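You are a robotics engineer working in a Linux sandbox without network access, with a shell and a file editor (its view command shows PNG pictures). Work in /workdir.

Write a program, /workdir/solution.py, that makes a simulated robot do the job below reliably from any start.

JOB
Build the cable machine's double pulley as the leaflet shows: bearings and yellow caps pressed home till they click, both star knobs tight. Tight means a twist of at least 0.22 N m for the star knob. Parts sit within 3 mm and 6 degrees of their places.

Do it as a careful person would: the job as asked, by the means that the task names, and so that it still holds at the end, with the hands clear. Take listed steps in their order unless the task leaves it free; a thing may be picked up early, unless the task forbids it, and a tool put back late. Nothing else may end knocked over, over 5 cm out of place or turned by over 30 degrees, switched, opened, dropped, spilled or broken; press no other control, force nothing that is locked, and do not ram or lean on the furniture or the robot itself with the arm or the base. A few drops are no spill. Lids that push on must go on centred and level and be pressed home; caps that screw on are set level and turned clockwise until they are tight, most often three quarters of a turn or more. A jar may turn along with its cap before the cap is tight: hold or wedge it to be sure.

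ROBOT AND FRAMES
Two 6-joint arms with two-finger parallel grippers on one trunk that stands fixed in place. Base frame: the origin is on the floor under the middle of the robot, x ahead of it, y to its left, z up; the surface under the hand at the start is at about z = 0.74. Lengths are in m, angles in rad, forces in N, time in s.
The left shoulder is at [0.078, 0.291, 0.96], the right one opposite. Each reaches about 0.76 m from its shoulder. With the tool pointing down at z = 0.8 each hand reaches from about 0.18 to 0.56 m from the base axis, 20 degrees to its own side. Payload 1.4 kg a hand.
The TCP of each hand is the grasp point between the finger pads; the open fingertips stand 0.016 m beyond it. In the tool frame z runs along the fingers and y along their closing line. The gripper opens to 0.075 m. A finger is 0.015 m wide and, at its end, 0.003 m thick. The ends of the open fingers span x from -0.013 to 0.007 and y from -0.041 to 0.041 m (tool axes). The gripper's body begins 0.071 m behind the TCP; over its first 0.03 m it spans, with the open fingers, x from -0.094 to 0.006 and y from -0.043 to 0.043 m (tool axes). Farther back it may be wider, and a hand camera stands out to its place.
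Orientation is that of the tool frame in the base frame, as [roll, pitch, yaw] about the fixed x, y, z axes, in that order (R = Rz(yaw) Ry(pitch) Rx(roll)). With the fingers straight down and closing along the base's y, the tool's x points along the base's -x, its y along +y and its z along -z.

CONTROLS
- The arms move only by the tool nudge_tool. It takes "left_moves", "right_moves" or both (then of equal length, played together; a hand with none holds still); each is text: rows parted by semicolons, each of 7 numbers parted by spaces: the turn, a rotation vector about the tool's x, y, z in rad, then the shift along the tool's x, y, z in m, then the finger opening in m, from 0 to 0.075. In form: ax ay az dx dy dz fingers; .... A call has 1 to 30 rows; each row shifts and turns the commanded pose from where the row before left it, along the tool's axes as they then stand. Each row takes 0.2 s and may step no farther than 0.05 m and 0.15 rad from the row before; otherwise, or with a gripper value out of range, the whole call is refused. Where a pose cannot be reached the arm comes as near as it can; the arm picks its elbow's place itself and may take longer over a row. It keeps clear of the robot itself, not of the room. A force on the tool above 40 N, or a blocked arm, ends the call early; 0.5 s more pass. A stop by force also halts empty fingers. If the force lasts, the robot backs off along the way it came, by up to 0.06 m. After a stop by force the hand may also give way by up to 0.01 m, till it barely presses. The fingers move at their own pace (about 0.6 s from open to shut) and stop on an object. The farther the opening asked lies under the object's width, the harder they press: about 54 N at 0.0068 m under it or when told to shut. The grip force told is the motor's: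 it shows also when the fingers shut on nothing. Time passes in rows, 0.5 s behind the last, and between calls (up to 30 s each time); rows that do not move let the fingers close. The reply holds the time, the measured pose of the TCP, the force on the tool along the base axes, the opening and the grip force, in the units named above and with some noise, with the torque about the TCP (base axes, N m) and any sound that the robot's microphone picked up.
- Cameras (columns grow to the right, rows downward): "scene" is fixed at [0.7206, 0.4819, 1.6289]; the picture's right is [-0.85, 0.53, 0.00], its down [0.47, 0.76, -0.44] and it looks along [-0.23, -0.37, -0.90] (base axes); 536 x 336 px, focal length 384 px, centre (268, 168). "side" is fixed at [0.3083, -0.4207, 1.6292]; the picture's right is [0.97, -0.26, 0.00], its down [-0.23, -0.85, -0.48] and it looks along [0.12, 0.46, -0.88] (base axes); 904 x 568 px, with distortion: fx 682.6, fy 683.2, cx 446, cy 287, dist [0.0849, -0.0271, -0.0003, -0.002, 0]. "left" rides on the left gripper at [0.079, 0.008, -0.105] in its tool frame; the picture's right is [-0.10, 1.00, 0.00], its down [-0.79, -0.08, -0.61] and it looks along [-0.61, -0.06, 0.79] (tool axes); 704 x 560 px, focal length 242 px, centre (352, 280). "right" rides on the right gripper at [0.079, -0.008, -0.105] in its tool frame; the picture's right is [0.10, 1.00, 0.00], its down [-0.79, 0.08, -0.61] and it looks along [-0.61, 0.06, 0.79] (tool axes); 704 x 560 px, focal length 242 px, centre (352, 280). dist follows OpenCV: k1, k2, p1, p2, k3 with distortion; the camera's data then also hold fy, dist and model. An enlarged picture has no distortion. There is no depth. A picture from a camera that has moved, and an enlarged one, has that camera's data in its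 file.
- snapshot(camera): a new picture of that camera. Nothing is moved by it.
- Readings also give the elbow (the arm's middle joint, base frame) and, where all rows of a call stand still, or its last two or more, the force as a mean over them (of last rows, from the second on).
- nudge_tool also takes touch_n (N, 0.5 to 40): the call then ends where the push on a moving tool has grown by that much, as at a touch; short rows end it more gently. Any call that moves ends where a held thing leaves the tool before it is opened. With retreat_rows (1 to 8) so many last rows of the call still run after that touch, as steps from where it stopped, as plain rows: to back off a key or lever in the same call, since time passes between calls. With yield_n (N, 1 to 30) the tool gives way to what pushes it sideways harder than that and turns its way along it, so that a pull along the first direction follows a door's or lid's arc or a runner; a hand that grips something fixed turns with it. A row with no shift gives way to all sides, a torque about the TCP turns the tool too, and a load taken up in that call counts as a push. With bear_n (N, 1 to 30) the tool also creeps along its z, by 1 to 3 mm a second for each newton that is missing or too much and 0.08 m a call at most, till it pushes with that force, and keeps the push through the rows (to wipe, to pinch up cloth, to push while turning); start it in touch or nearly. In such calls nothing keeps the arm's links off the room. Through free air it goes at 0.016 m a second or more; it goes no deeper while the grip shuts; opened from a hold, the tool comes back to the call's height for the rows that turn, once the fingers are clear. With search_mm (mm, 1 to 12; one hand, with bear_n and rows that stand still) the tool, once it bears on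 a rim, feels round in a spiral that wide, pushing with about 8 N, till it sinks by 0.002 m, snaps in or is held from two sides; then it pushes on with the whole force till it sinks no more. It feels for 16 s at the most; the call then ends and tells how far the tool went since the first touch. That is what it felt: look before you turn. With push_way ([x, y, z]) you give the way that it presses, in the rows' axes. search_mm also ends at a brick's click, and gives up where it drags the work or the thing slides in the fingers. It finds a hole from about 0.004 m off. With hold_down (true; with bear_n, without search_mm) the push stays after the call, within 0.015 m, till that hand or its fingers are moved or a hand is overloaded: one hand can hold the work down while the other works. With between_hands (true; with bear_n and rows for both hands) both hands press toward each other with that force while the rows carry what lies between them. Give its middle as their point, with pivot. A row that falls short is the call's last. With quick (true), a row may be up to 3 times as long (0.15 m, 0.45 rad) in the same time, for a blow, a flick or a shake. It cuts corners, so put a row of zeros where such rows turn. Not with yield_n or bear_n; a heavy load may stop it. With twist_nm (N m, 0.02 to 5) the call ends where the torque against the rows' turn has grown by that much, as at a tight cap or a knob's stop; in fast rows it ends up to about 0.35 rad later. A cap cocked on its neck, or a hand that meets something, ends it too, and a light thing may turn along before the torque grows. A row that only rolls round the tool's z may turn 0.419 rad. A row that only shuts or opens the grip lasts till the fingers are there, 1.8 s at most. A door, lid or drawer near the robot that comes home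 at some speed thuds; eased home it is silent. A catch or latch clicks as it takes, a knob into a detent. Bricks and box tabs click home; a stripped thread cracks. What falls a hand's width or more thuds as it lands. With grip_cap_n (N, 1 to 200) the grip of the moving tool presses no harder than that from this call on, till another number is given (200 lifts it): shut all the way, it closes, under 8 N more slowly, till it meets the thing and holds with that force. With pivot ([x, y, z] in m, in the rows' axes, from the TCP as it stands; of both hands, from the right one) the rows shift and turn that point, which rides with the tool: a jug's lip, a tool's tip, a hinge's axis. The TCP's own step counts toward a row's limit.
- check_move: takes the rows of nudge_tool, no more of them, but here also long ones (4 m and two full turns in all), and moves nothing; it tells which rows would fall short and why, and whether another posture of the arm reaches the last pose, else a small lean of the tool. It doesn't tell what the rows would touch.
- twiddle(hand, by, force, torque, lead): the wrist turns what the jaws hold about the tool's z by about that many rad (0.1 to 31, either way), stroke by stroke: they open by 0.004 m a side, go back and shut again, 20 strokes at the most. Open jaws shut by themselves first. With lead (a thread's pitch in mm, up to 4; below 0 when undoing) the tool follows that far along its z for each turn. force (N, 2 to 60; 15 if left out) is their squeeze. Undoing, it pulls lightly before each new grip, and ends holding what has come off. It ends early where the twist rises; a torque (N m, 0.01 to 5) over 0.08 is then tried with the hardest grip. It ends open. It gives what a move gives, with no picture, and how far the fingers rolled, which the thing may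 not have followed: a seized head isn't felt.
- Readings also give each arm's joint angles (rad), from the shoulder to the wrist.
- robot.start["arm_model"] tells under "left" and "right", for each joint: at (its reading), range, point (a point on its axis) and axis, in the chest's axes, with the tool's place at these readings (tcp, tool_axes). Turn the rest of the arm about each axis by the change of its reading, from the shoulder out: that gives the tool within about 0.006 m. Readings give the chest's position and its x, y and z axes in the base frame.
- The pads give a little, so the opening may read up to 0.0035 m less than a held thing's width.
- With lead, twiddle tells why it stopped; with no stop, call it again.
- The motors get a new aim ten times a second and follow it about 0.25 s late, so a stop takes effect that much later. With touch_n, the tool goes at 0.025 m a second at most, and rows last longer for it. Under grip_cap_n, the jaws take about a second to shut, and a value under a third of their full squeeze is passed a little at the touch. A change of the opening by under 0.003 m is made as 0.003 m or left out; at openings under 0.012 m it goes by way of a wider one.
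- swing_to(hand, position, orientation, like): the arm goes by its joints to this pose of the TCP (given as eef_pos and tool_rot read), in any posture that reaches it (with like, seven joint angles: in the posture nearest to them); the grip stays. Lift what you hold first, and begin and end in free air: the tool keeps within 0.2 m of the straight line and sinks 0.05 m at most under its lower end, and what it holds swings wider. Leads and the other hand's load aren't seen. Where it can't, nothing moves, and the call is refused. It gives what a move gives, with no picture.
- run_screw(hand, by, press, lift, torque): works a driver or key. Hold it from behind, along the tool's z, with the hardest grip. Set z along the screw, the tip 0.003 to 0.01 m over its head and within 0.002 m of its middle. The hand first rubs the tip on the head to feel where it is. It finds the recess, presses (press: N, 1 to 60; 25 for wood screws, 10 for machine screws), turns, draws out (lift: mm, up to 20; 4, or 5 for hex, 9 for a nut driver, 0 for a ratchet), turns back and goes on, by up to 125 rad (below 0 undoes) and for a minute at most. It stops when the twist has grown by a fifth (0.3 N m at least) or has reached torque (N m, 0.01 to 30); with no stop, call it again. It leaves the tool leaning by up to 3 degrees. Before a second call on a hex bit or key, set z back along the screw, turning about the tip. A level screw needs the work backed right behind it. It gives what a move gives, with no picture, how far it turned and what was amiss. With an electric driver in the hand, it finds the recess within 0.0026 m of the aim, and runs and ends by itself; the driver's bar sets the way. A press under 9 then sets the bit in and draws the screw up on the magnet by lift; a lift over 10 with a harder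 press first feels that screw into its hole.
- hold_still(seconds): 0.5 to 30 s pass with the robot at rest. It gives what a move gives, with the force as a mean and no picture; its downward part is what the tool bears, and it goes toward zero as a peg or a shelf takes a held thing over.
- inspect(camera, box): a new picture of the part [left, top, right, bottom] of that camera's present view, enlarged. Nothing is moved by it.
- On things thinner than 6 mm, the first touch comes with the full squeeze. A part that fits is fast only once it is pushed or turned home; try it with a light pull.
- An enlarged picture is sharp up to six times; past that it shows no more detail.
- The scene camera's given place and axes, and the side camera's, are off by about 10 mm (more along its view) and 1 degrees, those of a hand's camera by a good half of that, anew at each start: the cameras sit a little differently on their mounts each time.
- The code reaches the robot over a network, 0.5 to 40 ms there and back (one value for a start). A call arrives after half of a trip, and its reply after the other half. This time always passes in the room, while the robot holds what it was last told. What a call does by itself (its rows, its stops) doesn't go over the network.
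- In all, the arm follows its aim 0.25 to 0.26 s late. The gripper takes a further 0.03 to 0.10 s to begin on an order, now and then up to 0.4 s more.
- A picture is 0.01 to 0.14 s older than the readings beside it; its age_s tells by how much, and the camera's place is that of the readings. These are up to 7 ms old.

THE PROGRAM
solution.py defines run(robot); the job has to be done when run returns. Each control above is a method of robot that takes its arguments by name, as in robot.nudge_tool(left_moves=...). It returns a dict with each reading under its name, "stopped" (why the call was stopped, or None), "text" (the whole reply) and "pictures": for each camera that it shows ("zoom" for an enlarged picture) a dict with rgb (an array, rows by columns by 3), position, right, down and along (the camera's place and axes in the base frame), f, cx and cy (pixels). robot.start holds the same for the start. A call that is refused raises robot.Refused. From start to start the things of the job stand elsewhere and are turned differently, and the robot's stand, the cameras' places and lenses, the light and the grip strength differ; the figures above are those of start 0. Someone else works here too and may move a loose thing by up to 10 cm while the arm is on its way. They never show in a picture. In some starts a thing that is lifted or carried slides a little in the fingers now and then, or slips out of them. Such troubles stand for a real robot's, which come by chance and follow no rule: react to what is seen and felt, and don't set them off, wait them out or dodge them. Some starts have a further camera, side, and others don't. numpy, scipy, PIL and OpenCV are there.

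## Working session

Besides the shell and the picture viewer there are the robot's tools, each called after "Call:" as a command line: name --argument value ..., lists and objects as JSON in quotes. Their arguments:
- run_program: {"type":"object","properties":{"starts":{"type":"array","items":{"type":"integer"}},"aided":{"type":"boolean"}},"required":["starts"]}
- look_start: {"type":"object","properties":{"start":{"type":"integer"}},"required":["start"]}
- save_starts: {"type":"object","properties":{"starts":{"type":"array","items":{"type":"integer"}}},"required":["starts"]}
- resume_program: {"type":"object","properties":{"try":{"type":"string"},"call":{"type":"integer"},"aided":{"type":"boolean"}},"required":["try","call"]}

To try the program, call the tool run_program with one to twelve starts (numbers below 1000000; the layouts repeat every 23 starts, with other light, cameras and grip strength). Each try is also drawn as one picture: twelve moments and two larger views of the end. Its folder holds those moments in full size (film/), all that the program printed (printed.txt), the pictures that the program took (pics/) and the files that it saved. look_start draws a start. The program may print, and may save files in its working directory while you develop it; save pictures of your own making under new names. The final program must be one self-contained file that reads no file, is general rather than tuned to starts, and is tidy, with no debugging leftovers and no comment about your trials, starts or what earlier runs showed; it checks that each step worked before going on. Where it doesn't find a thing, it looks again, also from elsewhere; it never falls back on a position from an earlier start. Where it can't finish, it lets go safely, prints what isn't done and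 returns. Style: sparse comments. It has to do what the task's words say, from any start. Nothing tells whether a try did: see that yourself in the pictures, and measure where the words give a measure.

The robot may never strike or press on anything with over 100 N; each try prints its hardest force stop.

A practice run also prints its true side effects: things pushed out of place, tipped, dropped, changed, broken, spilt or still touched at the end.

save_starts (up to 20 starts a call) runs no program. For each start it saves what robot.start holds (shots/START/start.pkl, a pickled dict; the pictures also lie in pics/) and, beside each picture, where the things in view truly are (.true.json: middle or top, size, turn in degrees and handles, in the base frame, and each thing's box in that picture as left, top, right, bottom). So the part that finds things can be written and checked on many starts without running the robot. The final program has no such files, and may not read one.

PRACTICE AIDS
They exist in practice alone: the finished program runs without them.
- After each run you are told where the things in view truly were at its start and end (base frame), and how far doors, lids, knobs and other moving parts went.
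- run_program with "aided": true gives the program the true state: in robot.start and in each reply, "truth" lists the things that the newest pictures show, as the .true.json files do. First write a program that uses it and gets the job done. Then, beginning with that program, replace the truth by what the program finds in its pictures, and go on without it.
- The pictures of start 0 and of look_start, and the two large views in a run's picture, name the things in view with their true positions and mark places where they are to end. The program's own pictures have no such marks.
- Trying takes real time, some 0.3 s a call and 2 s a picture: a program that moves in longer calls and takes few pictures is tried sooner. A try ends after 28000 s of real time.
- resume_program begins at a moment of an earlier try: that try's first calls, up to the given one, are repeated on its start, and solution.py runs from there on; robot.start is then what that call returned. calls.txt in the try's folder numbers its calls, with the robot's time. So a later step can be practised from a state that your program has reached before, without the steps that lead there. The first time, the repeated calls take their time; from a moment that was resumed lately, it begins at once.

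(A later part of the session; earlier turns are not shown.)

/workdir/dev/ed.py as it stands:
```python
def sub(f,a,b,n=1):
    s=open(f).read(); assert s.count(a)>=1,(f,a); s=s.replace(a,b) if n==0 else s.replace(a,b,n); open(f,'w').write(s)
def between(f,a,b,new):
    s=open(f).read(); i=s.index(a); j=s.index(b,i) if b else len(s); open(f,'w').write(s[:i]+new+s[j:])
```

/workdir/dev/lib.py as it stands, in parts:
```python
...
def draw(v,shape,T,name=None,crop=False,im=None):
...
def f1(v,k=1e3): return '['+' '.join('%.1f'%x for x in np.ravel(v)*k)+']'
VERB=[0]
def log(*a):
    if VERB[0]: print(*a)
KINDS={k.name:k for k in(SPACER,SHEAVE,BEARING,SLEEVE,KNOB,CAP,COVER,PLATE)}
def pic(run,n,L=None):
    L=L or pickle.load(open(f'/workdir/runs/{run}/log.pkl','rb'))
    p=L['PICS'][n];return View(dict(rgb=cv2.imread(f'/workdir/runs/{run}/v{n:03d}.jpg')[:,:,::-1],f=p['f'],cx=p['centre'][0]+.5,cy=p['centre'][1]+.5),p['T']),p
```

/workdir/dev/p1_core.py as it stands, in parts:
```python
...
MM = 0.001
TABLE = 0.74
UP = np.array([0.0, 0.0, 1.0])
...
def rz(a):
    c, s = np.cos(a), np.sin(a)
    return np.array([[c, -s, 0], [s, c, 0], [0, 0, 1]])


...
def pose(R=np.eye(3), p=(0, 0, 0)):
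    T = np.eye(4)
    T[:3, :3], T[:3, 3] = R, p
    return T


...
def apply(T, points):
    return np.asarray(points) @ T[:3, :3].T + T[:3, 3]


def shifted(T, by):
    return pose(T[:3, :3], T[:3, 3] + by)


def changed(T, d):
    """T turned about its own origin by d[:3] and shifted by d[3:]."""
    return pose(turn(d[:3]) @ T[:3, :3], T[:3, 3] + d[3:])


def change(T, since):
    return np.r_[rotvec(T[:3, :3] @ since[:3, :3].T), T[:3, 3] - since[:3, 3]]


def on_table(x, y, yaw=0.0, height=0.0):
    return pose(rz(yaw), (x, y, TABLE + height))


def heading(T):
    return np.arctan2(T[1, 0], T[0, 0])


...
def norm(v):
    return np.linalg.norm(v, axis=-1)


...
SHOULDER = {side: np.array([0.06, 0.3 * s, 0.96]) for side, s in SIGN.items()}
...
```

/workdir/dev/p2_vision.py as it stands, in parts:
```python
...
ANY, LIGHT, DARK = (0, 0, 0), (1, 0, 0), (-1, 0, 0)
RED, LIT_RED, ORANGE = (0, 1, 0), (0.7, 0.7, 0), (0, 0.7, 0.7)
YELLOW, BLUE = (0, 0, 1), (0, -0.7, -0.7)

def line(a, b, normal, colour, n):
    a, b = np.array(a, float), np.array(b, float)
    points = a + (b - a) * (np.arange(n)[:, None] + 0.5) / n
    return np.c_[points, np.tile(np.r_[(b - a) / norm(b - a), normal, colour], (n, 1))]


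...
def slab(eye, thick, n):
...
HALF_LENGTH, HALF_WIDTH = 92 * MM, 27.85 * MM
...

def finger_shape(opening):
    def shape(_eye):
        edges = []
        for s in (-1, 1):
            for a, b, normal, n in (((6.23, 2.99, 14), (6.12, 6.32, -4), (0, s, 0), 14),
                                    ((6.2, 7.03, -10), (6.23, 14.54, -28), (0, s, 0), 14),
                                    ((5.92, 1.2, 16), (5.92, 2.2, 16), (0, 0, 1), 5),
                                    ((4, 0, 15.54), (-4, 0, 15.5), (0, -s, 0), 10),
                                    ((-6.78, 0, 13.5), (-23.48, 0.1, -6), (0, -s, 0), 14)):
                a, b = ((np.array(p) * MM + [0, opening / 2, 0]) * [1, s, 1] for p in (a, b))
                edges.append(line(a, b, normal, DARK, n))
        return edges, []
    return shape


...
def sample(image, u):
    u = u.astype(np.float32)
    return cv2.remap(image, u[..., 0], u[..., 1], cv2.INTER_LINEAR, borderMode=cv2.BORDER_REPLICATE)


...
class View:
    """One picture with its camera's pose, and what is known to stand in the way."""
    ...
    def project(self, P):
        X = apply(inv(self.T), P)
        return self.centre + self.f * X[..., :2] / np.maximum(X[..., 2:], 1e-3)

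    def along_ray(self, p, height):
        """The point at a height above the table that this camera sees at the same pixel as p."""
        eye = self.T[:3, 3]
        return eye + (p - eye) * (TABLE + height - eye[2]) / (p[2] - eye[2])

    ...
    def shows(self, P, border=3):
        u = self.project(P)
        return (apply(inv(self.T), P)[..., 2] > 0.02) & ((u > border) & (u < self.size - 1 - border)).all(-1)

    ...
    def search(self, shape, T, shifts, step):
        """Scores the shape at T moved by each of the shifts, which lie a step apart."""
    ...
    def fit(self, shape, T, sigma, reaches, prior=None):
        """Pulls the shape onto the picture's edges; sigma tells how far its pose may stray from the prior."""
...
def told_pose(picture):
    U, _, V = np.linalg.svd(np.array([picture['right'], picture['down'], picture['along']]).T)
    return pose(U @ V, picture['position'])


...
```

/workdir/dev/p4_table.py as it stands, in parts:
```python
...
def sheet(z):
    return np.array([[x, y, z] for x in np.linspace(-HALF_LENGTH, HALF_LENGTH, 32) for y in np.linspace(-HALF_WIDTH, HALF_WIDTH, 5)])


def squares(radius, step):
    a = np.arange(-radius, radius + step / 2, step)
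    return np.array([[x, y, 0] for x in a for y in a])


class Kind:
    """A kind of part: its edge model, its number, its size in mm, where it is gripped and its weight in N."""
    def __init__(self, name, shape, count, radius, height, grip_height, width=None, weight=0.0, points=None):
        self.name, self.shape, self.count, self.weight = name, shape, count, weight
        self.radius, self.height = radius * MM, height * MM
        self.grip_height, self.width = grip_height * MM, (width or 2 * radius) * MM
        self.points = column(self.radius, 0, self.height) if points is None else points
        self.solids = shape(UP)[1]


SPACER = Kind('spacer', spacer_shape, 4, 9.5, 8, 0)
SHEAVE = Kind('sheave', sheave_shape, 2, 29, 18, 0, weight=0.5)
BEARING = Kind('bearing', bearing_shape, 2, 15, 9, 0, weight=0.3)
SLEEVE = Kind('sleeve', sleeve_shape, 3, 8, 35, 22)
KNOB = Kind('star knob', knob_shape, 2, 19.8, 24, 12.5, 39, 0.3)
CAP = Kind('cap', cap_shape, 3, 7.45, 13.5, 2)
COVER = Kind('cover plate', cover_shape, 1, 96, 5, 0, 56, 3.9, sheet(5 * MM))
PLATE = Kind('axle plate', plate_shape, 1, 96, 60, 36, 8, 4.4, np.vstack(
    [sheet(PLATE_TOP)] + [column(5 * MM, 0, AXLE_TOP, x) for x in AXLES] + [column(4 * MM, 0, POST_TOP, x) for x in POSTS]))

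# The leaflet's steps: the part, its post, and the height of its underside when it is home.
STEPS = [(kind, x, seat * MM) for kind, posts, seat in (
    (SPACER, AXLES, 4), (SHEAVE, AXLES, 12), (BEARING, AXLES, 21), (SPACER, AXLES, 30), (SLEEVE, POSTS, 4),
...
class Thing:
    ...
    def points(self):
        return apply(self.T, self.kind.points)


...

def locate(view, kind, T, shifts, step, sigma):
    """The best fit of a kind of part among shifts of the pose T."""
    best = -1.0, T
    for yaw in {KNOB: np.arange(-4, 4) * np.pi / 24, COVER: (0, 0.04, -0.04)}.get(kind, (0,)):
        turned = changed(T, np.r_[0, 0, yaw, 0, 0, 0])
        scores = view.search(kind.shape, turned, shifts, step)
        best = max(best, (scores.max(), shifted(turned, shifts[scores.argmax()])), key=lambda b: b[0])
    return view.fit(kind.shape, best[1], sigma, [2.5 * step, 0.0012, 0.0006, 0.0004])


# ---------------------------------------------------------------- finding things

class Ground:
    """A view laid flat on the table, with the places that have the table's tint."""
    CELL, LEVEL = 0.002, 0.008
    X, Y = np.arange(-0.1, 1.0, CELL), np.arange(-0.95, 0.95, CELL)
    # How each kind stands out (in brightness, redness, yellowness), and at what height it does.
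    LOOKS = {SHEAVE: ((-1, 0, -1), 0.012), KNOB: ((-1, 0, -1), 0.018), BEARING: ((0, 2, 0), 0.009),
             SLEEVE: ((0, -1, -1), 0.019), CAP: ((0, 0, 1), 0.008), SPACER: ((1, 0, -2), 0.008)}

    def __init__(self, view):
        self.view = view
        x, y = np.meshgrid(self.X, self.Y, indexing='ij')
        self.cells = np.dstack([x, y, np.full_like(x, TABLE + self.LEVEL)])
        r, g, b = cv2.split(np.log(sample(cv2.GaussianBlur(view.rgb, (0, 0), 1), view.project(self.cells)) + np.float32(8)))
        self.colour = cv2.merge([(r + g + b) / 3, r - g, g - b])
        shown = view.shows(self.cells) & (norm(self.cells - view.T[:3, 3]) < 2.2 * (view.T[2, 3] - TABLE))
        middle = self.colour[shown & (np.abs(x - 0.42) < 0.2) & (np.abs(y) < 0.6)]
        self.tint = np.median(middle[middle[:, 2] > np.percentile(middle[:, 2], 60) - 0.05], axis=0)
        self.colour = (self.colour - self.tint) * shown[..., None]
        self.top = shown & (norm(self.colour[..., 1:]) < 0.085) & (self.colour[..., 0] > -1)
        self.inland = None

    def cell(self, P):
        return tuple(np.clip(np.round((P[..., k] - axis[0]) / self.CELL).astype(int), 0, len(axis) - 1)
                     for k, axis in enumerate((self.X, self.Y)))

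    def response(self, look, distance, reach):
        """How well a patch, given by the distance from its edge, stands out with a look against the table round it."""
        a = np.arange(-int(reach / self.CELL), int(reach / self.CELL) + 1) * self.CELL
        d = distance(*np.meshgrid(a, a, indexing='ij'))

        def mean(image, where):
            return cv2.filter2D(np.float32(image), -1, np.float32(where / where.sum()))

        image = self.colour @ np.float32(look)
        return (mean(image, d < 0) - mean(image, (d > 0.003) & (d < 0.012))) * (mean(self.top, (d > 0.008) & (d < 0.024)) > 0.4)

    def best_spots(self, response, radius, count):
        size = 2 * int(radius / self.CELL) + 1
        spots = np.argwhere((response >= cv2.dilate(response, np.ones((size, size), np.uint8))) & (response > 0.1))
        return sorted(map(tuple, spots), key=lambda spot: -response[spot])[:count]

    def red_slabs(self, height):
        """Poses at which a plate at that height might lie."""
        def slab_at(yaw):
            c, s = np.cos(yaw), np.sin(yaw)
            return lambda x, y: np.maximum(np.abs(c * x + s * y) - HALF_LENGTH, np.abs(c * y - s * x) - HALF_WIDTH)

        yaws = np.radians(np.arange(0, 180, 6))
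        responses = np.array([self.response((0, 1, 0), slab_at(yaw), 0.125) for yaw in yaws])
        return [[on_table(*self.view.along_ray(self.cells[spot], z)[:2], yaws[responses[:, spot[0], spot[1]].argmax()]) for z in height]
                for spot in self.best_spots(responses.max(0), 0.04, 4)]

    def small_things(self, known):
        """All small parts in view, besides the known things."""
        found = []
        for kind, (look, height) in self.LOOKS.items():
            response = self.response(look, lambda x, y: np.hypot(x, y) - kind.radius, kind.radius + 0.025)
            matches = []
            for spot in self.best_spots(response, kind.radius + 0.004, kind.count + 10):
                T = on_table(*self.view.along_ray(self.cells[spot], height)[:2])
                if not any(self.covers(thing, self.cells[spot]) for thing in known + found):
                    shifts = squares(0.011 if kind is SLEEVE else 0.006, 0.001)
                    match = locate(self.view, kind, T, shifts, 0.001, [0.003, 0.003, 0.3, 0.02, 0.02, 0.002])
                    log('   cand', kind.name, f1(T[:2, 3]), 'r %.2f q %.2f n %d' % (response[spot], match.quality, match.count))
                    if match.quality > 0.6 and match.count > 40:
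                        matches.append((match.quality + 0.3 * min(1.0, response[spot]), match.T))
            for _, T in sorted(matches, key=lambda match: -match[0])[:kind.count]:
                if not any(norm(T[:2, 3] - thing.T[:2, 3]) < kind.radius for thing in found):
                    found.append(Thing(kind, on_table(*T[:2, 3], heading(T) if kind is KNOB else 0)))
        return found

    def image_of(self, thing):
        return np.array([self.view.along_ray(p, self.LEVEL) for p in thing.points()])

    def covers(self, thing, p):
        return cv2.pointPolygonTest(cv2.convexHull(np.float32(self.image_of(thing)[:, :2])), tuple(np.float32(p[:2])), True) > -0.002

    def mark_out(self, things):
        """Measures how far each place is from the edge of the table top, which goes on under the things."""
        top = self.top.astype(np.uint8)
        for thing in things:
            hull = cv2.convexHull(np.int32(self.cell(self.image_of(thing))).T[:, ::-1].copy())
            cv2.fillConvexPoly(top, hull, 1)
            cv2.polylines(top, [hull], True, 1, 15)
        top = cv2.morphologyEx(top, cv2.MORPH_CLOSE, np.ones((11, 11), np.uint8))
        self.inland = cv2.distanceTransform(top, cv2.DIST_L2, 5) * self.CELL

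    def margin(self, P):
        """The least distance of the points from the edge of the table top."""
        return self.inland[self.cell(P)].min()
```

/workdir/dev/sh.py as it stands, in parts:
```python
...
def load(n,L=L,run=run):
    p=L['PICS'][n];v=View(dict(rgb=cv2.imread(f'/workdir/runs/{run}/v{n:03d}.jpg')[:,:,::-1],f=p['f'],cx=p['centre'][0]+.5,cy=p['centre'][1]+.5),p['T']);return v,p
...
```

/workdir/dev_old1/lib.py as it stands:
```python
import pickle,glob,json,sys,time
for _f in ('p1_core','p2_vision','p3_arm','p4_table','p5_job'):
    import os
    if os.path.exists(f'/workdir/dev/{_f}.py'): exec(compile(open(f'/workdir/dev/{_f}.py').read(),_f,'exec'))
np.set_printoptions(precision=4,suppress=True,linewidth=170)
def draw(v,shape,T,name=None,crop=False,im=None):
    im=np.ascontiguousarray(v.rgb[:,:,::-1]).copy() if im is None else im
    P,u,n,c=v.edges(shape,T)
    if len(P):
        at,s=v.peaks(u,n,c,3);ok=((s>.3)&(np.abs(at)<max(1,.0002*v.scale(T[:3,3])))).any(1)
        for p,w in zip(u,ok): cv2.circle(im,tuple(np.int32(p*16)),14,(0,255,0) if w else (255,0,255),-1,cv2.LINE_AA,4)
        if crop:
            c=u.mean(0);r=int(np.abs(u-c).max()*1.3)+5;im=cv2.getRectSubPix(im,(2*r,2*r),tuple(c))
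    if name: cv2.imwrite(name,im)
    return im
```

```bash
cd /workdir/runs; cut -c1-150 015_start2/out.txt | awk '$1+0>868' | grep -v "thing \|post q\| at \[" | head -70
```

```text
869/136   twist 0.298 of 0.300 [-0.1   0.05  0.11  3.4   4.7   0.2 ] lag [6.8 -9.2 22.6 -18.6 30.6 21.7] [0.4 -0.6 1.2] w 38.1
870/136   twist 0.306 of 0.300 [0.07 0.11 0.12 3.5  3.1  0.2 ] lag [6.7 -10.7 26.1 -16.6 22.7 14.8] [0.1 -0.7 1.2] w 38.1
871/136   twist 0.302 of 0.300 [-0.1   0.1   0.11  4.2   5.7   0.5 ] lag [8.8 -5.8 16.0 -3.6 22.7 19.2] [0.0 -0.6 1.4] w 38.1
872/136   twist 0.143 of 0.139 [ 0.1   0.    0.15  1.2  -0.7   0.6 ] lag [6.5 25.6 -9.4 38.4 16.4 15.8] [0.7 -1.0 0.6] w 38.1
876/137 plate right q 0.64 n 189 [1.2 -3.6 -1.8 -0.5 0.0 -0.1]
877/138 knob [0.3 -0.1 0.9] yaw -20.1 plate turned -0.1
879/139 plate right q 0.80 n 206 [-2.3 3.9 3.1 -0.1 -0.4 -0.0]
884/140 grip w 38.1 f 34
884/140 STROKE [ 54.0734 159.0734 113.3923] [0.0 0.0 0.7]
885/140   twist 0.300 of 0.300 [0.07 0.   0.1  3.5  4.7  0.4 ] lag [6.0 -9.6 24.5 -18.4 28.1 19.3] [-0.1 -0.3 0.7] w 38.1
886/140   twist 0.307 of 0.300 [-0.11  0.22  0.08  5.4   5.1   0.6 ] lag [5.8 -11.0 29.8 -20.6 21.2 12.8] [-0.2 -0.6 1.1] w 38.1
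887/140   twist 0.304 of 0.300 [-0.1   0.11  0.12  4.1   6.   -0.6 ] lag [8.1 -8.4 23.3 -11.7 21.3 16.1] [-0.2 -0.7 1.3] w 38.1
888/140   twist 0.135 of 0.135 [ 0.09 -0.02  0.14 -0.4  -1.7  -0.7 ] lag [8.6 25.4 -9.9 36.2 21.1 20.9] [0.5 -0.7 0.6] w 38.1
892/141 plate right q 0.63 n 178 [0.1 -4.9 -6.4 0.2 -0.6 0.3]
893/142 knob [0.1 -0.1 0.4] yaw -79.7 plate turned -0.4
895/143 plate right q 0.78 n 189 [0.0 4.3 6.2 -0.1 -0.3 -0.3]
904/144 grip w 37.8 f 35
904/144 STROKE [ 54.0092 159.0092 113.4992] [-0.1 0.5 0.7]
905/144   twist 0.296 of 0.300 [ 0.08 -0.02  0.12  3.1   5.3  -0.3 ] lag [7.5 -9.6 20.7 -16.4 32.5 24.1] [-0.1 0.2 0.7] w 37.8
906/144   twist 0.298 of 0.300 [0.04 0.03 0.11 3.8  4.3  0.2 ] lag [6.6 -13.1 29.8 -23.0 25.9 21.8] [0.1 -0.3 0.8] w 37.8
907/144   twist 0.294 of 0.300 [-0.1  0.   0.1  3.6  5.7 -0.3] lag [8.8 -6.9 16.8 -6.3 26.2 25.8] [0.2 -0.5 1.1] w 37.8
908/144   twist 0.134 of 0.138 [ 0.06 -0.06  0.11  0.6  -0.8   0.8 ] lag [7.7 26.0 -10.2 37.9 22.2 24.2] [0.5 -0.9 0.4] w 37.8
912/145 plate right q 0.63 n 177 [1.2 -3.0 -8.3 0.8 0.2 0.3]
913/146 knob [0.1 -0.1 0.3] yaw -138.2 plate turned -0.5
915/147 plate right q 0.74 n 183 [-1.3 3.4 7.5 -0.3 -0.2 -0.1]
925/148 grip w 38.1 f 34
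925/148 STROKE [ 53.9603 158.9603 114.8039] [-0.5 0.7 0.2]
926/148   twist 0.298 of 0.300 [-0.08  0.12  0.1   5.4   5.9  -0.5 ] lag [4.6 -8.7 23.7 -16.7 30.8 19.0] [-0.8 -0.6 0.4] w 38.1
927/148   twist 0.300 of 0.300 [0.05 0.04 0.12 4.4  4.5  0.  ] lag [8.9 -8.1 20.2 -6.3 30.0 20.6] [-1.1 -0.4 0.3] w 38.1
928/148   twist 0.296 of 0.300 [-0.02  0.01  0.13  3.8   4.1   0.3 ] lag [7.7 -6.4 19.5 -5.2 25.3 22.9] [-1.0 -0.7 0.4] w 38.1
929/148   twist 0.161 of 0.162 [ 0.1  -0.02  0.12  0.5  -3.7   0.2 ] lag [7.4 25.5 -8.2 35.3 20.6 20.6] [-0.5 -1.0 -0.1] w 38.1
933/149 plate right q 0.66 n 189 [2.1 -3.9 -5.5 -0.1 0.9 -0.1]
934/150 knob [0.3 -0.1 0.2] yaw 161.2 plate turned -0.3
936/151 plate right q 0.71 n 216 [-0.7 3.3 -1.2 1.1 -1.3 -0.0]
942/152 grip w 38.1 f 34
942/152 STROKE [ 53.8054 158.8054 114.6035] [0.9 -0.8 -0.0]
943/152   twist 0.302 of 0.300 [-0.11  0.13  0.15  4.    5.5  -0.3 ] lag [6.3 -5.4 17.7 -12.4 29.5 17.0] [1.0 -1.8 0.0] w 38.1
944/152   twist 0.301 of 0.300 [0.06 0.11 0.1  4.   4.1  0.  ] lag [7.9 -7.8 22.5 -12.4 27.1 19.7] [0.9 -2.3 0.1] w 38.1
945/152   twist 0.300 of 0.300 [-0.06  0.02  0.13  3.6   4.8   0.4 ] lag [8.4 -4.1 16.2 -3.7 24.1 20.6] [0.9 -2.8 0.4] w 38.1
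946/152   twist 0.163 of 0.161 [ 0.08 -0.1   0.12 -1.7  -3.4   4.2 ] lag [7.5 59.1 -3.8 26.9 20.4 17.7] [1.6 -3.7 -1.2] w 38.1
950/153 plate right q 0.64 n 180 [-0.3 -3.6 3.6 -2.1 1.1 0.2]
951/154 knob [0.3 -0.1 -0.1] yaw 100.3 plate turned 0.2
953/155 plate right q 0.70 n 213 [0.2 3.1 1.2 1.7 -1.1 -0.1]
962/156 grip w 37.8 f 34
962/156 STROKE [ 53.8749 158.8749 113.3758] [0.3 -0.3 -0.3]
963/156   twist 0.293 of 0.300 [ 0.1  -0.06  0.14  3.7   5.3   0.  ] lag [6.9 -10.4 27.6 -23.8 32.3 26.1] [0.3 -1.0 -0.1] w 37.8
964/156   twist 0.301 of 0.300 [ 0.    0.05  0.1   3.5   5.4  -0.1 ] lag [7.6 -10.2 26.4 -17.0 26.5 19.6] [0.4 -1.3 -0.2] w 37.8
965/156   twist 0.300 of 0.300 [-0.01  0.04  0.16  3.2   4.1  -0.4 ] lag [7.8 -5.6 17.7 -5.4 23.5 19.4] [0.4 -1.9 -0.0] w 37.8
966/156   twist 0.136 of 0.138 [ 0.08 -0.05  0.14  0.5  -0.7   0.7 ] lag [7.9 27.4 -11.9 38.1 21.5 22.9] [0.7 -2.2 -0.6] w 37.8
970/157 plate right q 0.64 n 189 [1.3 -2.7 -3.1 -0.7 0.7 -0.1]
971/158 knob [0.3 -0.1 -0.3] yaw 41.3 plate turned -0.2
973/159 plate right q 0.75 n 220 [-1.7 3.3 1.9 0.2 -0.4 0.1]
982/160 grip w 38.1 f 34
982/160 STROKE [ 53.9443 158.9443 114.7938] [0.3 0.3 -0.4]
983/160   twist 0.299 of 0.300 [ 0.05  0.07  0.11  3.6   5.2  -0.3 ] lag [6.5 -7.4 22.0 -13.8 29.7 20.4] [0.3 -0.2 -0.3] w 38.1
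984/160   twist 0.290 of 0.300 [0.04 0.15 0.22 4.3  5.   0.  ] lag [9.7 -5.4 18.9 -5.9 35.3 30.0] [0.2 -0.7 -0.0] w 38.1
985/160   twist 0.267 of 0.300 [-0.1   0.01  0.41  2.8   4.3  -1.3 ] lag [4.8 -2.4 17.8 -16.5 37.4 46.8] [2.8 -4.5 0.1] w 38.1
986/160   twist 0.133 of 0.162 [ 0.11 -0.03  0.44 -0.2  -1.9   1.2 ] lag [5.9 26.9 -7.1 27.0 32.8 45.0] [3.8 -7.4 -0.5] w 38.1
990/161 plate right q 0.35 n 78 [0.5 -0.5 -29.5 -13.6 2.5 -0.6]
990/161 FAILED the axle plate is not seen ['mount', 'screw', 'see_plate']
993/161 CHECKPOINT 4 sim 1375 real 1652 cpu 25
993/161 PICK star knob right yaw -15 tilt 20 [349.0 -9.0 740.0]
1008/163 grip w 38.1 f 34
1010/164 load star knob q 0.78 n 88 [-10.2 5.5 -0.4 0.8 0.2 -0.5] w 38.1
1010/164 THREAD star knob -0.041 cost 0.07 yaw 180 [6.1 0.2 26.4] [-348.3 -9.3 -937.4]
1012/165 plate right q 0.57 n 115 [0.7 -0.4 -175.8 -5.7 18.1 1.9]
1013/166 load star knob q 0.77 n 87 [0.3 5.7 -0.3 0.3 -0.0 -0.4] w 38.1
1015/167 plate right q 0.78 n 112 [0.5 -0.5 5.1 -9.0 -16.2 -1.9]
1030/168 plate right q 0.74 n 99 [-0.3 1.0 0.0 -0.2 0.1 -0.5]
1044/168 aligned (0, 0) [-2.0 -3.0 -7.1 1.3] [-6.9 0.6 9.2]
```

```bash
cd /workdir/dev; cat > lf.py <<'EOF'
from lib import *
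from scipy.optimize import least_squares
def view(s,c='scene'):
    p=pickle.load(open(f'/workdir/shots/{s}/start.pkl','rb'))['pictures'][c];return View(p,told_pose(p))
v=view(0);U=np.array([[289,264],[440,526],[240,557],[75,200]])/2-.25
def corners(p):
    x,y,yaw,w,h,sl=p;return apply(on_table(x,y,yaw),[[0,-w,0],[0,w,0],[h*np.cos(sl),w,h*np.sin(sl)],[h*np.cos(sl),-w,h*np.sin(sl)]])
r=least_squares(lambda p:(v.project(corners(p))-U).ravel(),[.7,.1,0,.2,.3,.8]);print(r.x,r.fun)
ims=[]
for s in range(12):
    v=view(s);T={}
    for f in glob.glob(f'/workdir/shots/{s}/pics/*.true.json'):
        j=json.load(open(f));j=j if isinstance(j,list) else j.get('things',j)
        for t in j:
            if t['name']=='cover plate':c=t
    C=on_table(*c['centre'][:2],np.radians(c['yaw']+90))
    x,y=np.meshgrid(np.arange(.3,-.2,-.002),np.arange(.4,-.4,-.002),indexing='ij')
    im=sample(v.rgb,v.project(apply(C,np.dstack([x,y,0*x]))))[:,:,::-1].copy()
    for k in range(-3,4): cv2.line(im,(200+50*k,140),(200+50*k,160),(0,255,0))
    ims.append(im)
cv2.imwrite('/workdir/pics/m.png',np.vstack([np.hstack(ims[i:i+4]) for i in(0,4,8)]))
EOF
python3 lf.py
```

```text
[0.7154 0.0532 0.0143 0.2076 0.2992 1.0411] [-0.2217  0.278   0.096  -0.367  -0.1037  0.2605  0.2105 -0.2122]
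```

View /workdir/pics/m.png

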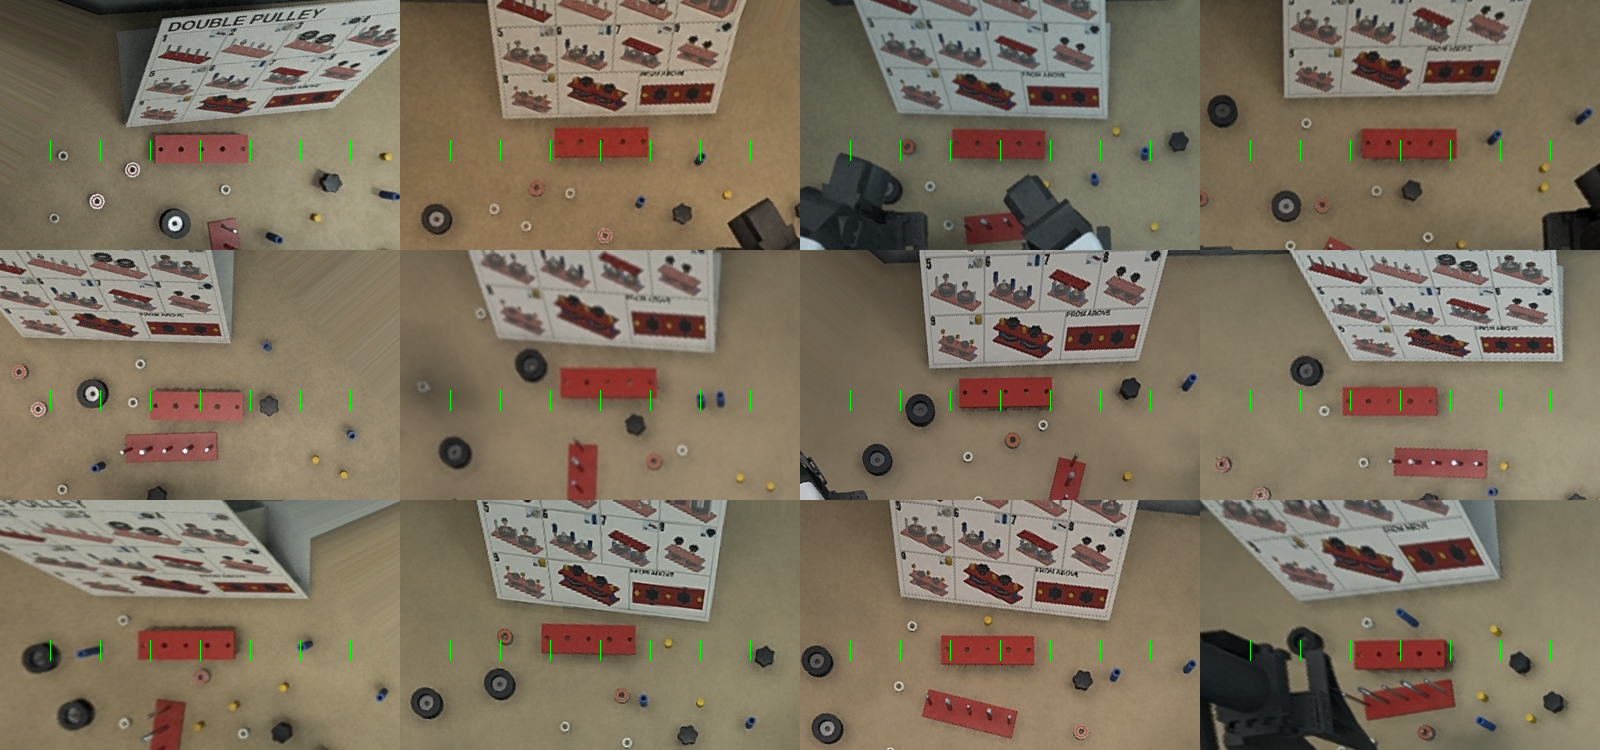

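```bash
cd /workdir/dev; python3 - <<'EOF'
from ed import *
f='p2_vision.py'
sub(f,"def finger_shape(",'''LEAFLET_TOP = np.array([0.15, 0, 0.259])


def leaflet_shape(_eye):
    side = np.array([0, 0.208, 0])
    return [line(-side, side, (-0.5, 0, -0.87), BLEACHED, 60)] + [
        line(s * side, s * side + LEAFLET_TOP, (0, s, 0), ANY, 30) for s in (-1, 1)], []


def finger_shape(''')
sub(f,"YELLOW, BLUE = (0, 0, 1), (0, -0.7, -0.7)","YELLOW, BLUE, BLEACHED = (0, 0, 1), (0, -0.7, -0.7), (0.5, -0.6, -0.6)")
f='p4_table.py'
sub(f,"\n# The leaflet's steps","""LEAFLET = Kind('leaflet', leaflet_shape, 1, 210, 259, 0, points=np.array(
    [up * LEAFLET_TOP + [0, y, 0] for up in np.linspace(0, 1, 21) for y in np.linspace(-0.21, 0.21, 29)]))
BLOCKS = Kind('blocks', cover_shape, 1, 96, 14, 0, points=sheet(14 * MM))

# The leaflet's steps""")
between(f,"def locate(","# ---------------------------------------------------------------- finding",'''def locate(view, shape, poses, shifts, step, sigma):
    """The best fit of a shape among these poses and their shifts, which lie a step apart."""
    scores = np.array([view.search(shape, T, shifts, step) for T in poses])
    i, j = np.unravel_index(scores.argmax(), scores.shape)
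    return view.fit(shape, shifted(poses[i], shifts[j]), sigma, [2.5 * step, 0.0012, 0.0006, 0.0004])


def turned(T, span, step):
    """T turned about the upright through it, in steps up to a span either way."""
    return [changed(T, np.r_[0, 0, k * step, 0, 0, 0]) for k in range(-int(span / step), int(span / step) + 1)]


''')
between(f,"class Ground:",None,'''class Ground:
    """A view laid flat on the table, with the places that have the table's tint."""
    CELL, LEVEL = 0.002, 0.008
    X, Y = np.arange(-0.1, 1.0, CELL), np.arange(-1.0, 1.0, CELL)
    # How each kind stands out (in brightness, redness, yellowness), and at what height it does.
    LOOKS = {SHEAVE: ((-1, 0, -1), 0.012), KNOB: ((-1, 0, -1), 0.018), SLEEVE: ((0, -1, -1), 0.019),
             CAP: ((0, 0, 1), 0.008), BEARING: ((0, 2, -1), 0.009), SPACER: ((0.5, -1, -2), 0.008)}

    def __init__(self, view, lean=0.003):
        self.view, self.sigma = view, [lean, lean, 0.3, 0.02, 0.02, 0.002]
        x, y = np.meshgrid(self.X, self.Y, indexing='ij')
        self.cells = np.dstack([x, y, np.full_like(x, TABLE + self.LEVEL)])
        r, g, b = cv2.split(np.log(sample(cv2.GaussianBlur(view.rgb, (0, 0), 1), view.project(self.cells)) + np.float32(8)))
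        self.colour = cv2.merge([(r + g + b) / 3, r - g, g - b])
        shown = view.shows(self.cells) & (norm(self.cells - view.T[:3, 3]) < 2.2 * (view.T[2, 3] - TABLE))
        self.near = np.min([norm(self.cells[..., :2] - at[:2]) for at in SHOULDER.values()], axis=0) < 0.76
        middle = self.colour[shown & self.near & (x > 0.2)]
        warmth = middle[:, 1] + middle[:, 2]
        self.tint = np.median(middle[warmth > np.percentile(warmth, 80) - 0.08], axis=0)
        self.colour = (self.colour - self.tint) * shown[..., None]
        self.top = shown & (norm(self.colour[..., 1:]) < 0.1) & (self.colour[..., 0] > -1)
        self.inland = None

    def cell(self, P):
        return tuple(np.clip(np.round((P[..., k] - axis[0]) / self.CELL).astype(int), 0, len(axis) - 1)
                     for k, axis in enumerate((self.X, self.Y)))

    def response(self, look, distance, reach):
        """How well a patch, given by the distance from its edge, stands out with a look against the table round it."""
        a = np.arange(-int(reach / self.CELL), int(reach / self.CELL) + 1) * self.CELL
        d = distance(*np.meshgrid(a, a, indexing='ij'))

        def mean(image, where):
            return cv2.filter2D(np.float32(image), -1, np.float32(where / where.sum()))

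        image, on_top = self.colour @ np.float32(look), mean(self.top, (d > 0.008) & (d < 0.024)) > 0.35
        return (mean(image, d < 0) - mean(image, (d > 0.003) & (d < 0.012))) * (on_top & self.near)

    def best_spots(self, response, radius, known):
        """The peaks of a response, strongest first, that no known thing accounts for."""
        size = 2 * int(radius / self.CELL) + 1
        peaks = (response >= cv2.dilate(response, np.ones((size, size), np.uint8))) & (response > 0.06)
        return sorted(map(tuple, np.argwhere(peaks & ~self.taken(known, 2))), key=lambda spot: -response[spot])

    def taken(self, things, border):
        """The cells that show these things."""
        mask = np.zeros(self.top.shape, np.uint8)
        for thing in things:
            image = np.array([self.view.along_ray(p, self.LEVEL) for p in thing.points()])
            hull = cv2.convexHull(np.int32(self.cell(image)).T[:, ::-1].copy())
            cv2.fillConvexPoly(mask, hull, 1)
            cv2.polylines(mask, [hull], True, 1, 2 * border + 1)
        return mask > 0

    def plates(self, heights, known):
        """The axle plate and the cover, of those whose height over the table is given."""
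        def slab_at(yaw):
            c, s = np.cos(yaw), np.sin(yaw)
            return lambda x, y: np.maximum(np.abs(c * x + s * y) - HALF_LENGTH, np.abs(c * y - s * x) - HALF_WIDTH)

        yaws, matches = np.radians(np.arange(0, 180, 6)), []
        responses = np.array([self.response((0, 1, 0), slab_at(yaw), 0.125) for yaw in yaws])
        for spot in self.best_spots(responses.max(0), 0.03, known)[:4]:
            for kind, height in heights.items():
                T = on_table(*self.view.along_ray(self.cells[spot], height + 0.004)[:2], yaws[responses[:, spot[0], spot[1]].argmax()], height)
                match = locate(self.view, kind.shape, turned(T, 0.08, 0.025), squares(0.014, 0.002), 0.002, self.sigma)
                marks = self.view.fit(marks_of(kind), match.T, [1e-4] * 3 + [0.001] * 3, [0.001])
                log('   slab', kind.name, f1(match.T[:2, 3]), 'q %.2f n %d marks %.2f' % (match.quality, match.count, marks.quality))
                if match.quality > 0.45 and match.count > 80 and marks.quality > 0.3:
                    matches.append((match.quality + marks.quality, Thing(kind, on_table(*match.T[:2, 3], heading(match.T), height))))
        return best_of(matches, dict.fromkeys(heights, 1))

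    def leaflet(self, cover):
        """The leaflet, which stands behind the cover."""
        yaw = heading(cover.T) + np.pi / 2
        yaw += np.pi * (rz(yaw)[:2, 0] @ cover.T[:2, 3] < 0)
        poses = turned(on_table(*cover.T[:2, 3], yaw) @ pose(p=(0.12, 0, 0)), 0.3, 0.02)
        shifts = np.array([[x, y, 0] for x in np.arange(-0.12, 0.14, 0.004) for y in np.arange(-0.28, 0.28, 0.004)]) @ rz(yaw).T
        match = locate(self.view, leaflet_shape, poses, shifts, 0.004, [0.03, 0.03, 0.1, 0.02, 0.02, 0.003])
        log('   leaflet', f1(change(match.T, cover.T)), 'q %.2f n %d' % (match.quality, match.count))
        return [Thing(LEAFLET, match.T)] if match.quality > 0.4 else []

    def small_things(self, counts, known):
        """So many small parts of each kind at the most, besides the known things."""
        found = []
        for kind, (look, height) in self.LOOKS.items():
            if not counts.get(kind):
                continue
            response, matches = self.response(look, lambda x, y: np.hypot(x, y) - kind.radius, kind.radius + 0.025), []
            for spot in self.best_spots(response, kind.radius + 0.004, known + found)[:counts[kind] + 8]:
                poses = kind.poses(on_table(*self.view.along_ray(self.cells[spot], height)[:2]))
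                match = locate(self.view, kind.shape, poses, squares(0.011 if kind is SLEEVE else 0.007, 0.001), 0.001, self.sigma)
                log('   cand', kind.name, f1(match.T[:2, 3]), 'r %.2f q %.2f n %d' % (response[spot], match.quality, match.count))
                if match.quality > 0.5 and match.count > 35:
                    matches.append((match.quality + 0.3 * min(1.0, response[spot]),
                                    Thing(kind, on_table(*match.T[:2, 3], heading(match.T) if kind is KNOB else 0))))
            found += best_of(matches, counts)
        return found

    def mark_out(self, things):
        """Measures how far each place is from the edge of the table top, which goes on under the things."""
        top = cv2.morphologyEx(np.uint8(self.top | self.taken(things, 7)), cv2.MORPH_CLOSE, np.ones((7, 7), np.uint8))
        self.inland = cv2.distanceTransform(top, cv2.DIST_L2, 5) * self.CELL

    def margin(self, P):
        """The least distance of the points from the edge of the table top."""
        return self.inland[self.cell(P)].min()


def marks_of(kind):
    """The posts or holes by which the two plates differ."""
    def shape(eye):
        edges, solids = kind.shape(eye)
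        return edges[len(slab(eye, 0, 4)):], solids
    return shape


def best_of(scored, counts):
    """The things with the best scores that do not stand in each other's place, so many of each kind."""
    things = []
    for _, thing in sorted(scored, key=lambda entry: -entry[0]):
        if (sum(other.kind is thing.kind for other in things) < counts.get(thing.kind, 0)
                and all(norm(other.T[:2, 3] - thing.T[:2, 3]) > 0.022 for other in things)):
            things.append(thing)
    return things
''')
sub(f,"        self.solids = shape(UP)[1]\n",'''        self.solids = shape(UP)[1]

    def poses(self, T):
        """T and the turns of it that may fit better."""
        return turned(T, 0.53, 0.13) if self is KNOB else turned(T, 0.1, 0.03) if self is COVER else [T]
''')
EOF
cat > t3.py <<'EOF'
from lib import *
def load(run):
    L=pickle.load(open(f'/workdir/runs/{run}/log.pkl','rb'))
    if run.startswith('012'):
        v0,_=pic(run,0,L);rgb=cv2.resize(v0.rgb,None,fx=3,fy=3,interpolation=cv2.INTER_CUBIC);c=(v0.centre+.5)*3
        for n in range(1,7):
            v,_=pic(run,n,L);k=3*v0.f/v.f;cv2.warpAffine(np.ascontiguousarray(v.rgb),np.c_[k*np.eye(2),c-.5-k*v.centre],rgb.shape[1::-1],rgb,borderMode=cv2.BORDER_TRANSPARENT)
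        return View(dict(rgb=rgb,f=3*v0.f,cx=c[0],cy=c[1]),v0.T)
    return pic(run,0,L)[0]
runs=[os.path.basename(r) for a in sys.argv[2:] for r in sorted(glob.glob(f'/workdir/runs/{a}*'))];VERB[0]=int(sys.argv[1]);ims=[]
for run in runs:
    v=load(run);t=time.time();g=Ground(v)
    truth=pickle.load(open(f'/workdir/runs/{run}/truth.pkl','rb'))
    K=g.plates({PLATE:0,COVER:.014},[]);Lf=sum((g.leaflet(k) for k in K if k.kind is COVER),[])
    F=g.small_things({k:k.count for k in KINDS.values()},K+Lf)
    off=[min((T[:2,3]-f.T[:2,3] for n,T in truth if n==f.kind.name),key=norm) for f in K if f.kind is PLATE];off=off[0] if off else 0
    print(run,'t %.1f'%(time.time()-t),'leaflet',len(Lf),'|'.join(k.name.split()[0][:4]+' '+' '.join('%.0f'%(1e3*min(norm(T[:2,3]-f.T[:2,3]-off) for n,T in truth if n==k.name)) for f in F+K if f.kind is k)+' MISSING'*(sum(f.kind is k for f in F+K)<k.count) for k in KINDS.values()))
    im=v.rgb[:,:,::-1].copy()
    for f in F+K+Lf: draw(v,f.kind.shape,f.T,im=im)
    cv2.imwrite(f'/tmp/{run}.png',im)
EOF
python3 t3.py 0 012 014
```

```text
012_start0 t 7.9 leaflet 1 spac  MISSING|shea 1 1|bear 2 2|slee  MISSING|star 5 17|cap 7 247 191|cove 2|axle 0
012_start2 t 7.5 leaflet 1 spac 2 2 5 5|shea 6 9|bear 6 2|slee 7 5 6|star 3 8|cap 210 5 177|cove 3|axle 0
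012_start5 t 3.3 leaflet 0 spac 14 MISSING|shea 7 8|bear 3 4|slee 6 8 MISSING|star 4 5|cap 81 70 7|cove  MISSING|axle 0
012_start7 t 7.5 leaflet 1 spac 2 1 2 1|shea 3 3|bear 3 4|slee 3 4 1|star 1 2|cap 3 205 265|cove 3|axle 0
014_start0 t 8.1 leaflet 1 spac  MISSING|shea 1 0|bear 2 2|slee  MISSING|star 5 22|cap 247 8 191|cove 3|axle 0
014_start2 t 7.7 leaflet 1 spac 2 2 5 5|shea 5 8|bear 2 6|slee 7 6 7|star 3 8|cap 210 177 5|cove 3|axle 0
014_start7 t 7.9 leaflet 1 spac 2 1 1 2|shea 4 3|bear 3 4|slee 3 4 1|star 1 3|cap 4 205 265|cove 3|axle 0
014_start8 t 7.6 leaflet 1 spac 2 3 3 1|shea 4 2|bear 2 7|slee 5 MISSING|star 5 6|cap 180 101 5|cove 3|axle 0
```

```bash
cd /workdir/dev; python3 t3.py 1 014_start0 014_start8 012_start5 | grep "slab\|leafl\|spacer\|sleeve" | cut -c1-90 | awk '{printf "%s;", $0; if (NR%2==0) print ""}' | tr -s ' '; python3 - <<'EOF'
import cv2,numpy as np
a=cv2.imread('/tmp/014_start0.png');b=cv2.imread('/tmp/012_start5.png');print(a.shape,b.shape)
cv2.imwrite('/workdir/pics/m.png',a[100:1000,100:1200]);cv2.imwrite('/workdir/pics/m2.png',cv2.resize(b,None,fx=.6,fy=.6,interpolation=cv2.INTER_AREA))
EOF
```

```text
 slab axle plate [659.9 131.9] q 0.32 n 150 marks 0.28; slab cover plate [659.2 122.7] q 0.62 n 163 marks 0.33;
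 slab axle plate [422.1 76.2] q 0.76 n 350 marks 0.82; slab cover plate [424.7 82.6] q 0.37 n 97 marks 0.08;
 slab axle plate [742.5 -103.9] q 0.15 n 67 marks 0.21; slab cover plate [742.7 -86.6] q 0.14 n 34 marks 0.34;
 slab axle plate [735.1 -34.4] q 0.28 n 122 marks 0.40; slab cover plate [740.1 -25.2] q 0.12 n 29 marks 0.23;
 leaflet [5.5 -6.9 -1481.4 57.5 -68.6 -13.1] q 0.97 n 117; cand sleeve [542.3 -240.3] r 0.87 q 0.39 n 44;
 cand sleeve [310.8 -14.0] r 0.84 q 0.43 n 48; cand sleeve [475.3 -8.9] r 0.83 q 0.41 n 46;
 cand sleeve [542.2 -240.3] r 0.54 q 0.39 n 44; cand sleeve [317.3 677.8] r 0.22 q 0.07 n 6;
 cand sleeve [632.3 -237.8] r 0.19 q 0.14 n 16; cand sleeve [157.8 -360.4] r 0.18 q 0.21 n 10;
 cand sleeve [605.5 -230.4] r 0.18 q 0.15 n 17; cand sleeve [524.1 -93.7] r 0.17 q 0.13 n 15;
 cand sleeve [407.6 -98.0] r 0.17 q 0.14 n 16; cand sleeve [159.3 571.7] r 0.17 q 0.15 n 17;
 cand spacer [537.8 -265.5] r 0.94 q 0.39 n 38; cand spacer [295.6 -30.0] r 0.94 q 0.35 n 35;
 cand spacer [465.5 -25.1] r 0.92 q 0.38 n 37; cand spacer [158.5 -332.2] r 0.52 q 0.36 n 35;
 cand spacer [144.8 -359.8] r 0.50 q 0.16 n 16; cand spacer [142.2 407.1] r 0.46 q 0.27 n 26;
 cand spacer [141.5 438.2] r 0.39 q 0.20 n 20; cand spacer [140.7 529.5] r 0.37 q 0.23 n 23;
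 cand spacer [626.0 -244.7] r 0.37 q 0.20 n 20; cand spacer [702.0 -609.0] r 0.34 q 0.24 n 24;
 cand spacer [609.6 -243.2] r 0.34 q 0.27 n 26; cand spacer [516.4 -95.2] r 0.34 q 0.23 n 23;
014_start0 t 7.6 leaflet 1 spac MISSING|shea 1 0|bear 2 2|slee MISSING|star 5 22|cap 247; slab axle plate [635.7 -8.0] q 0.27 n 125 marks 0.12;
 slab cover plate [637.9 -15.8] q 0.58 n 154 marks 0.36; slab axle plate [430.9 39.5] q 0.84 n 380 marks 0.86;
 slab cover plate [436.3 27.1] q 0.51 n 134 marks 0.41; slab axle plate [673.5 654.9] q 0.20 n 84 marks 0.23;
 slab cover plate [672.7 630.0] q 0.12 n 28 marks 0.00; slab axle plate [571.3 33.2] q 0.10 n 46 marks 0.10;
 slab cover plate [574.0 27.3] q 0.12 n 31 marks 0.04; leaflet [43.6 5.9 -1593.9 91.7 -24.1 -13.4] q 0.86 n 103;
 cand sleeve [635.7 -249.1] r 1.05 q 0.53 n 60; cand sleeve [624.4 175.1] r 1.05 q 0.42 n 47;
 cand sleeve [540.9 -398.2] r 1.03 q 0.41 n 46; cand sleeve [623.2 170.6] r 0.78 q 0.42 n 47;
 cand sleeve [488.9 -28.2] r 0.25 q 0.16 n 18; cand sleeve [597.2 -48.1] r 0.24 q 0.18 n 20;
 cand sleeve [639.3 -115.0] r 0.22 q 0.18 n 20; cand sleeve [636.5 86.6] r 0.21 q 0.12 n 14;
 cand sleeve [390.3 -2.4] r 0.21 q 0.08 n 9; cand sleeve [673.4 39.2] r 0.21 q 0.08 n 9;
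 cand sleeve [530.1 7.5] r 0.20 q 0.19 n 22; cand spacer [616.1 200.4] r 1.18 q 0.46 n 45;
 cand spacer [529.6 -391.1] r 1.14 q 0.33 n 32; cand spacer [629.9 167.6] r 0.83 q 0.37 n 36;
 cand spacer [477.3 -9.2] r 0.42 q 0.16 n 16; cand spacer [267.5 250.8] r 0.40 q 0.96 n 94;
 cand spacer [479.7 115.0] r 0.39 q 0.89 n 87; cand spacer [684.6 117.5] r 0.37 q 0.91 n 89;
 cand spacer [460.2 -120.4] r 0.37 q 0.95 n 93; cand spacer [469.8 -35.2] r 0.36 q 0.12 n 12;
 cand spacer [509.3 -110.0] r 0.33 q 0.14 n 14; cand spacer [521.7 -99.8] r 0.32 q 0.25 n 25;
 cand spacer [544.9 -202.8] r 0.30 q 0.09 n 9;014_start8 t 7.2 leaflet 1 spac 2 3 3 1|shea 4 2|bear 2 7|slee 5 MISSING|star 5 6|cap 180 ;
 slab axle plate [550.0 469.2] q 0.33 n 150 marks 0.18; slab cover plate [546.6 464.9] q 0.43 n 113 marks 0.42;
 slab axle plate [363.1 346.5] q 0.69 n 319 marks 0.57; slab cover plate [363.4 341.1] q 0.66 n 174 marks 0.42;
 slab axle plate [721.2 454.3] q 0.34 n 153 marks 0.38; slab cover plate [706.0 463.2] q 0.26 n 69 marks 0.17;
 slab axle plate [656.1 506.8] q 0.35 n 159 marks 0.46; slab cover plate [647.1 504.8] q 0.25 n 66 marks 0.16;
 cand sleeve [687.8 292.5] r 1.13 q 0.53 n 60; cand sleeve [656.7 315.2] r 1.12 q 0.43 n 49;
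 cand sleeve [485.9 59.0] r 0.87 q 0.60 n 68; cand sleeve [107.8 749.5] r 0.53 q 0.40 n 45;
 cand sleeve [606.1 541.3] r 0.27 q 0.20 n 22; cand sleeve [391.2 -123.2] r 0.26 q 0.06 n 7;
 cand sleeve [760.7 407.3] r 0.24 q 0.26 n 29; cand sleeve [483.8 471.8] r 0.23 q 0.13 n 15;
 cand sleeve [617.3 393.0] r 0.23 q 0.11 n 12; cand sleeve [525.4 434.6] r 0.23 q 0.10 n 11;
 cand sleeve [519.8 525.5] r 0.23 q 0.11 n 12; cand spacer [663.0 327.9] r 1.28 q 0.46 n 45;
 cand spacer [116.9 768.4] r 0.89 q 0.36 n 35; cand spacer [762.1 405.6] r 0.59 q 0.31 n 30;
 cand spacer [598.9 536.4] r 0.53 q 0.28 n 27; cand spacer [289.3 763.9] r 0.41 q 0.27 n 26;
 cand spacer [153.2 821.6] r 0.40 q 0.23 n 23; cand spacer [269.8 714.6] r 0.39 q 0.56 n 55;
 cand spacer [742.6 402.8] r 0.37 q 0.37 n 36; cand spacer [293.8 990.9] r 0.37 q 0.20 n 20;
 cand spacer [129.0 783.3] r 0.37 q 0.37 n 36; cand spacer [610.5 525.1] r 0.37 q 0.22 n 22;
 cand spacer [625.5 82.9] r 0.35 q 0.10 n 10;012_start5 t 3.2 leaflet 0 spac 14 MISSING|shea 7 8|bear 3 4|slee 6 8 MISSING|star 4 5|cap;
(1008, 1608, 3) (1008, 1608, 3)
```

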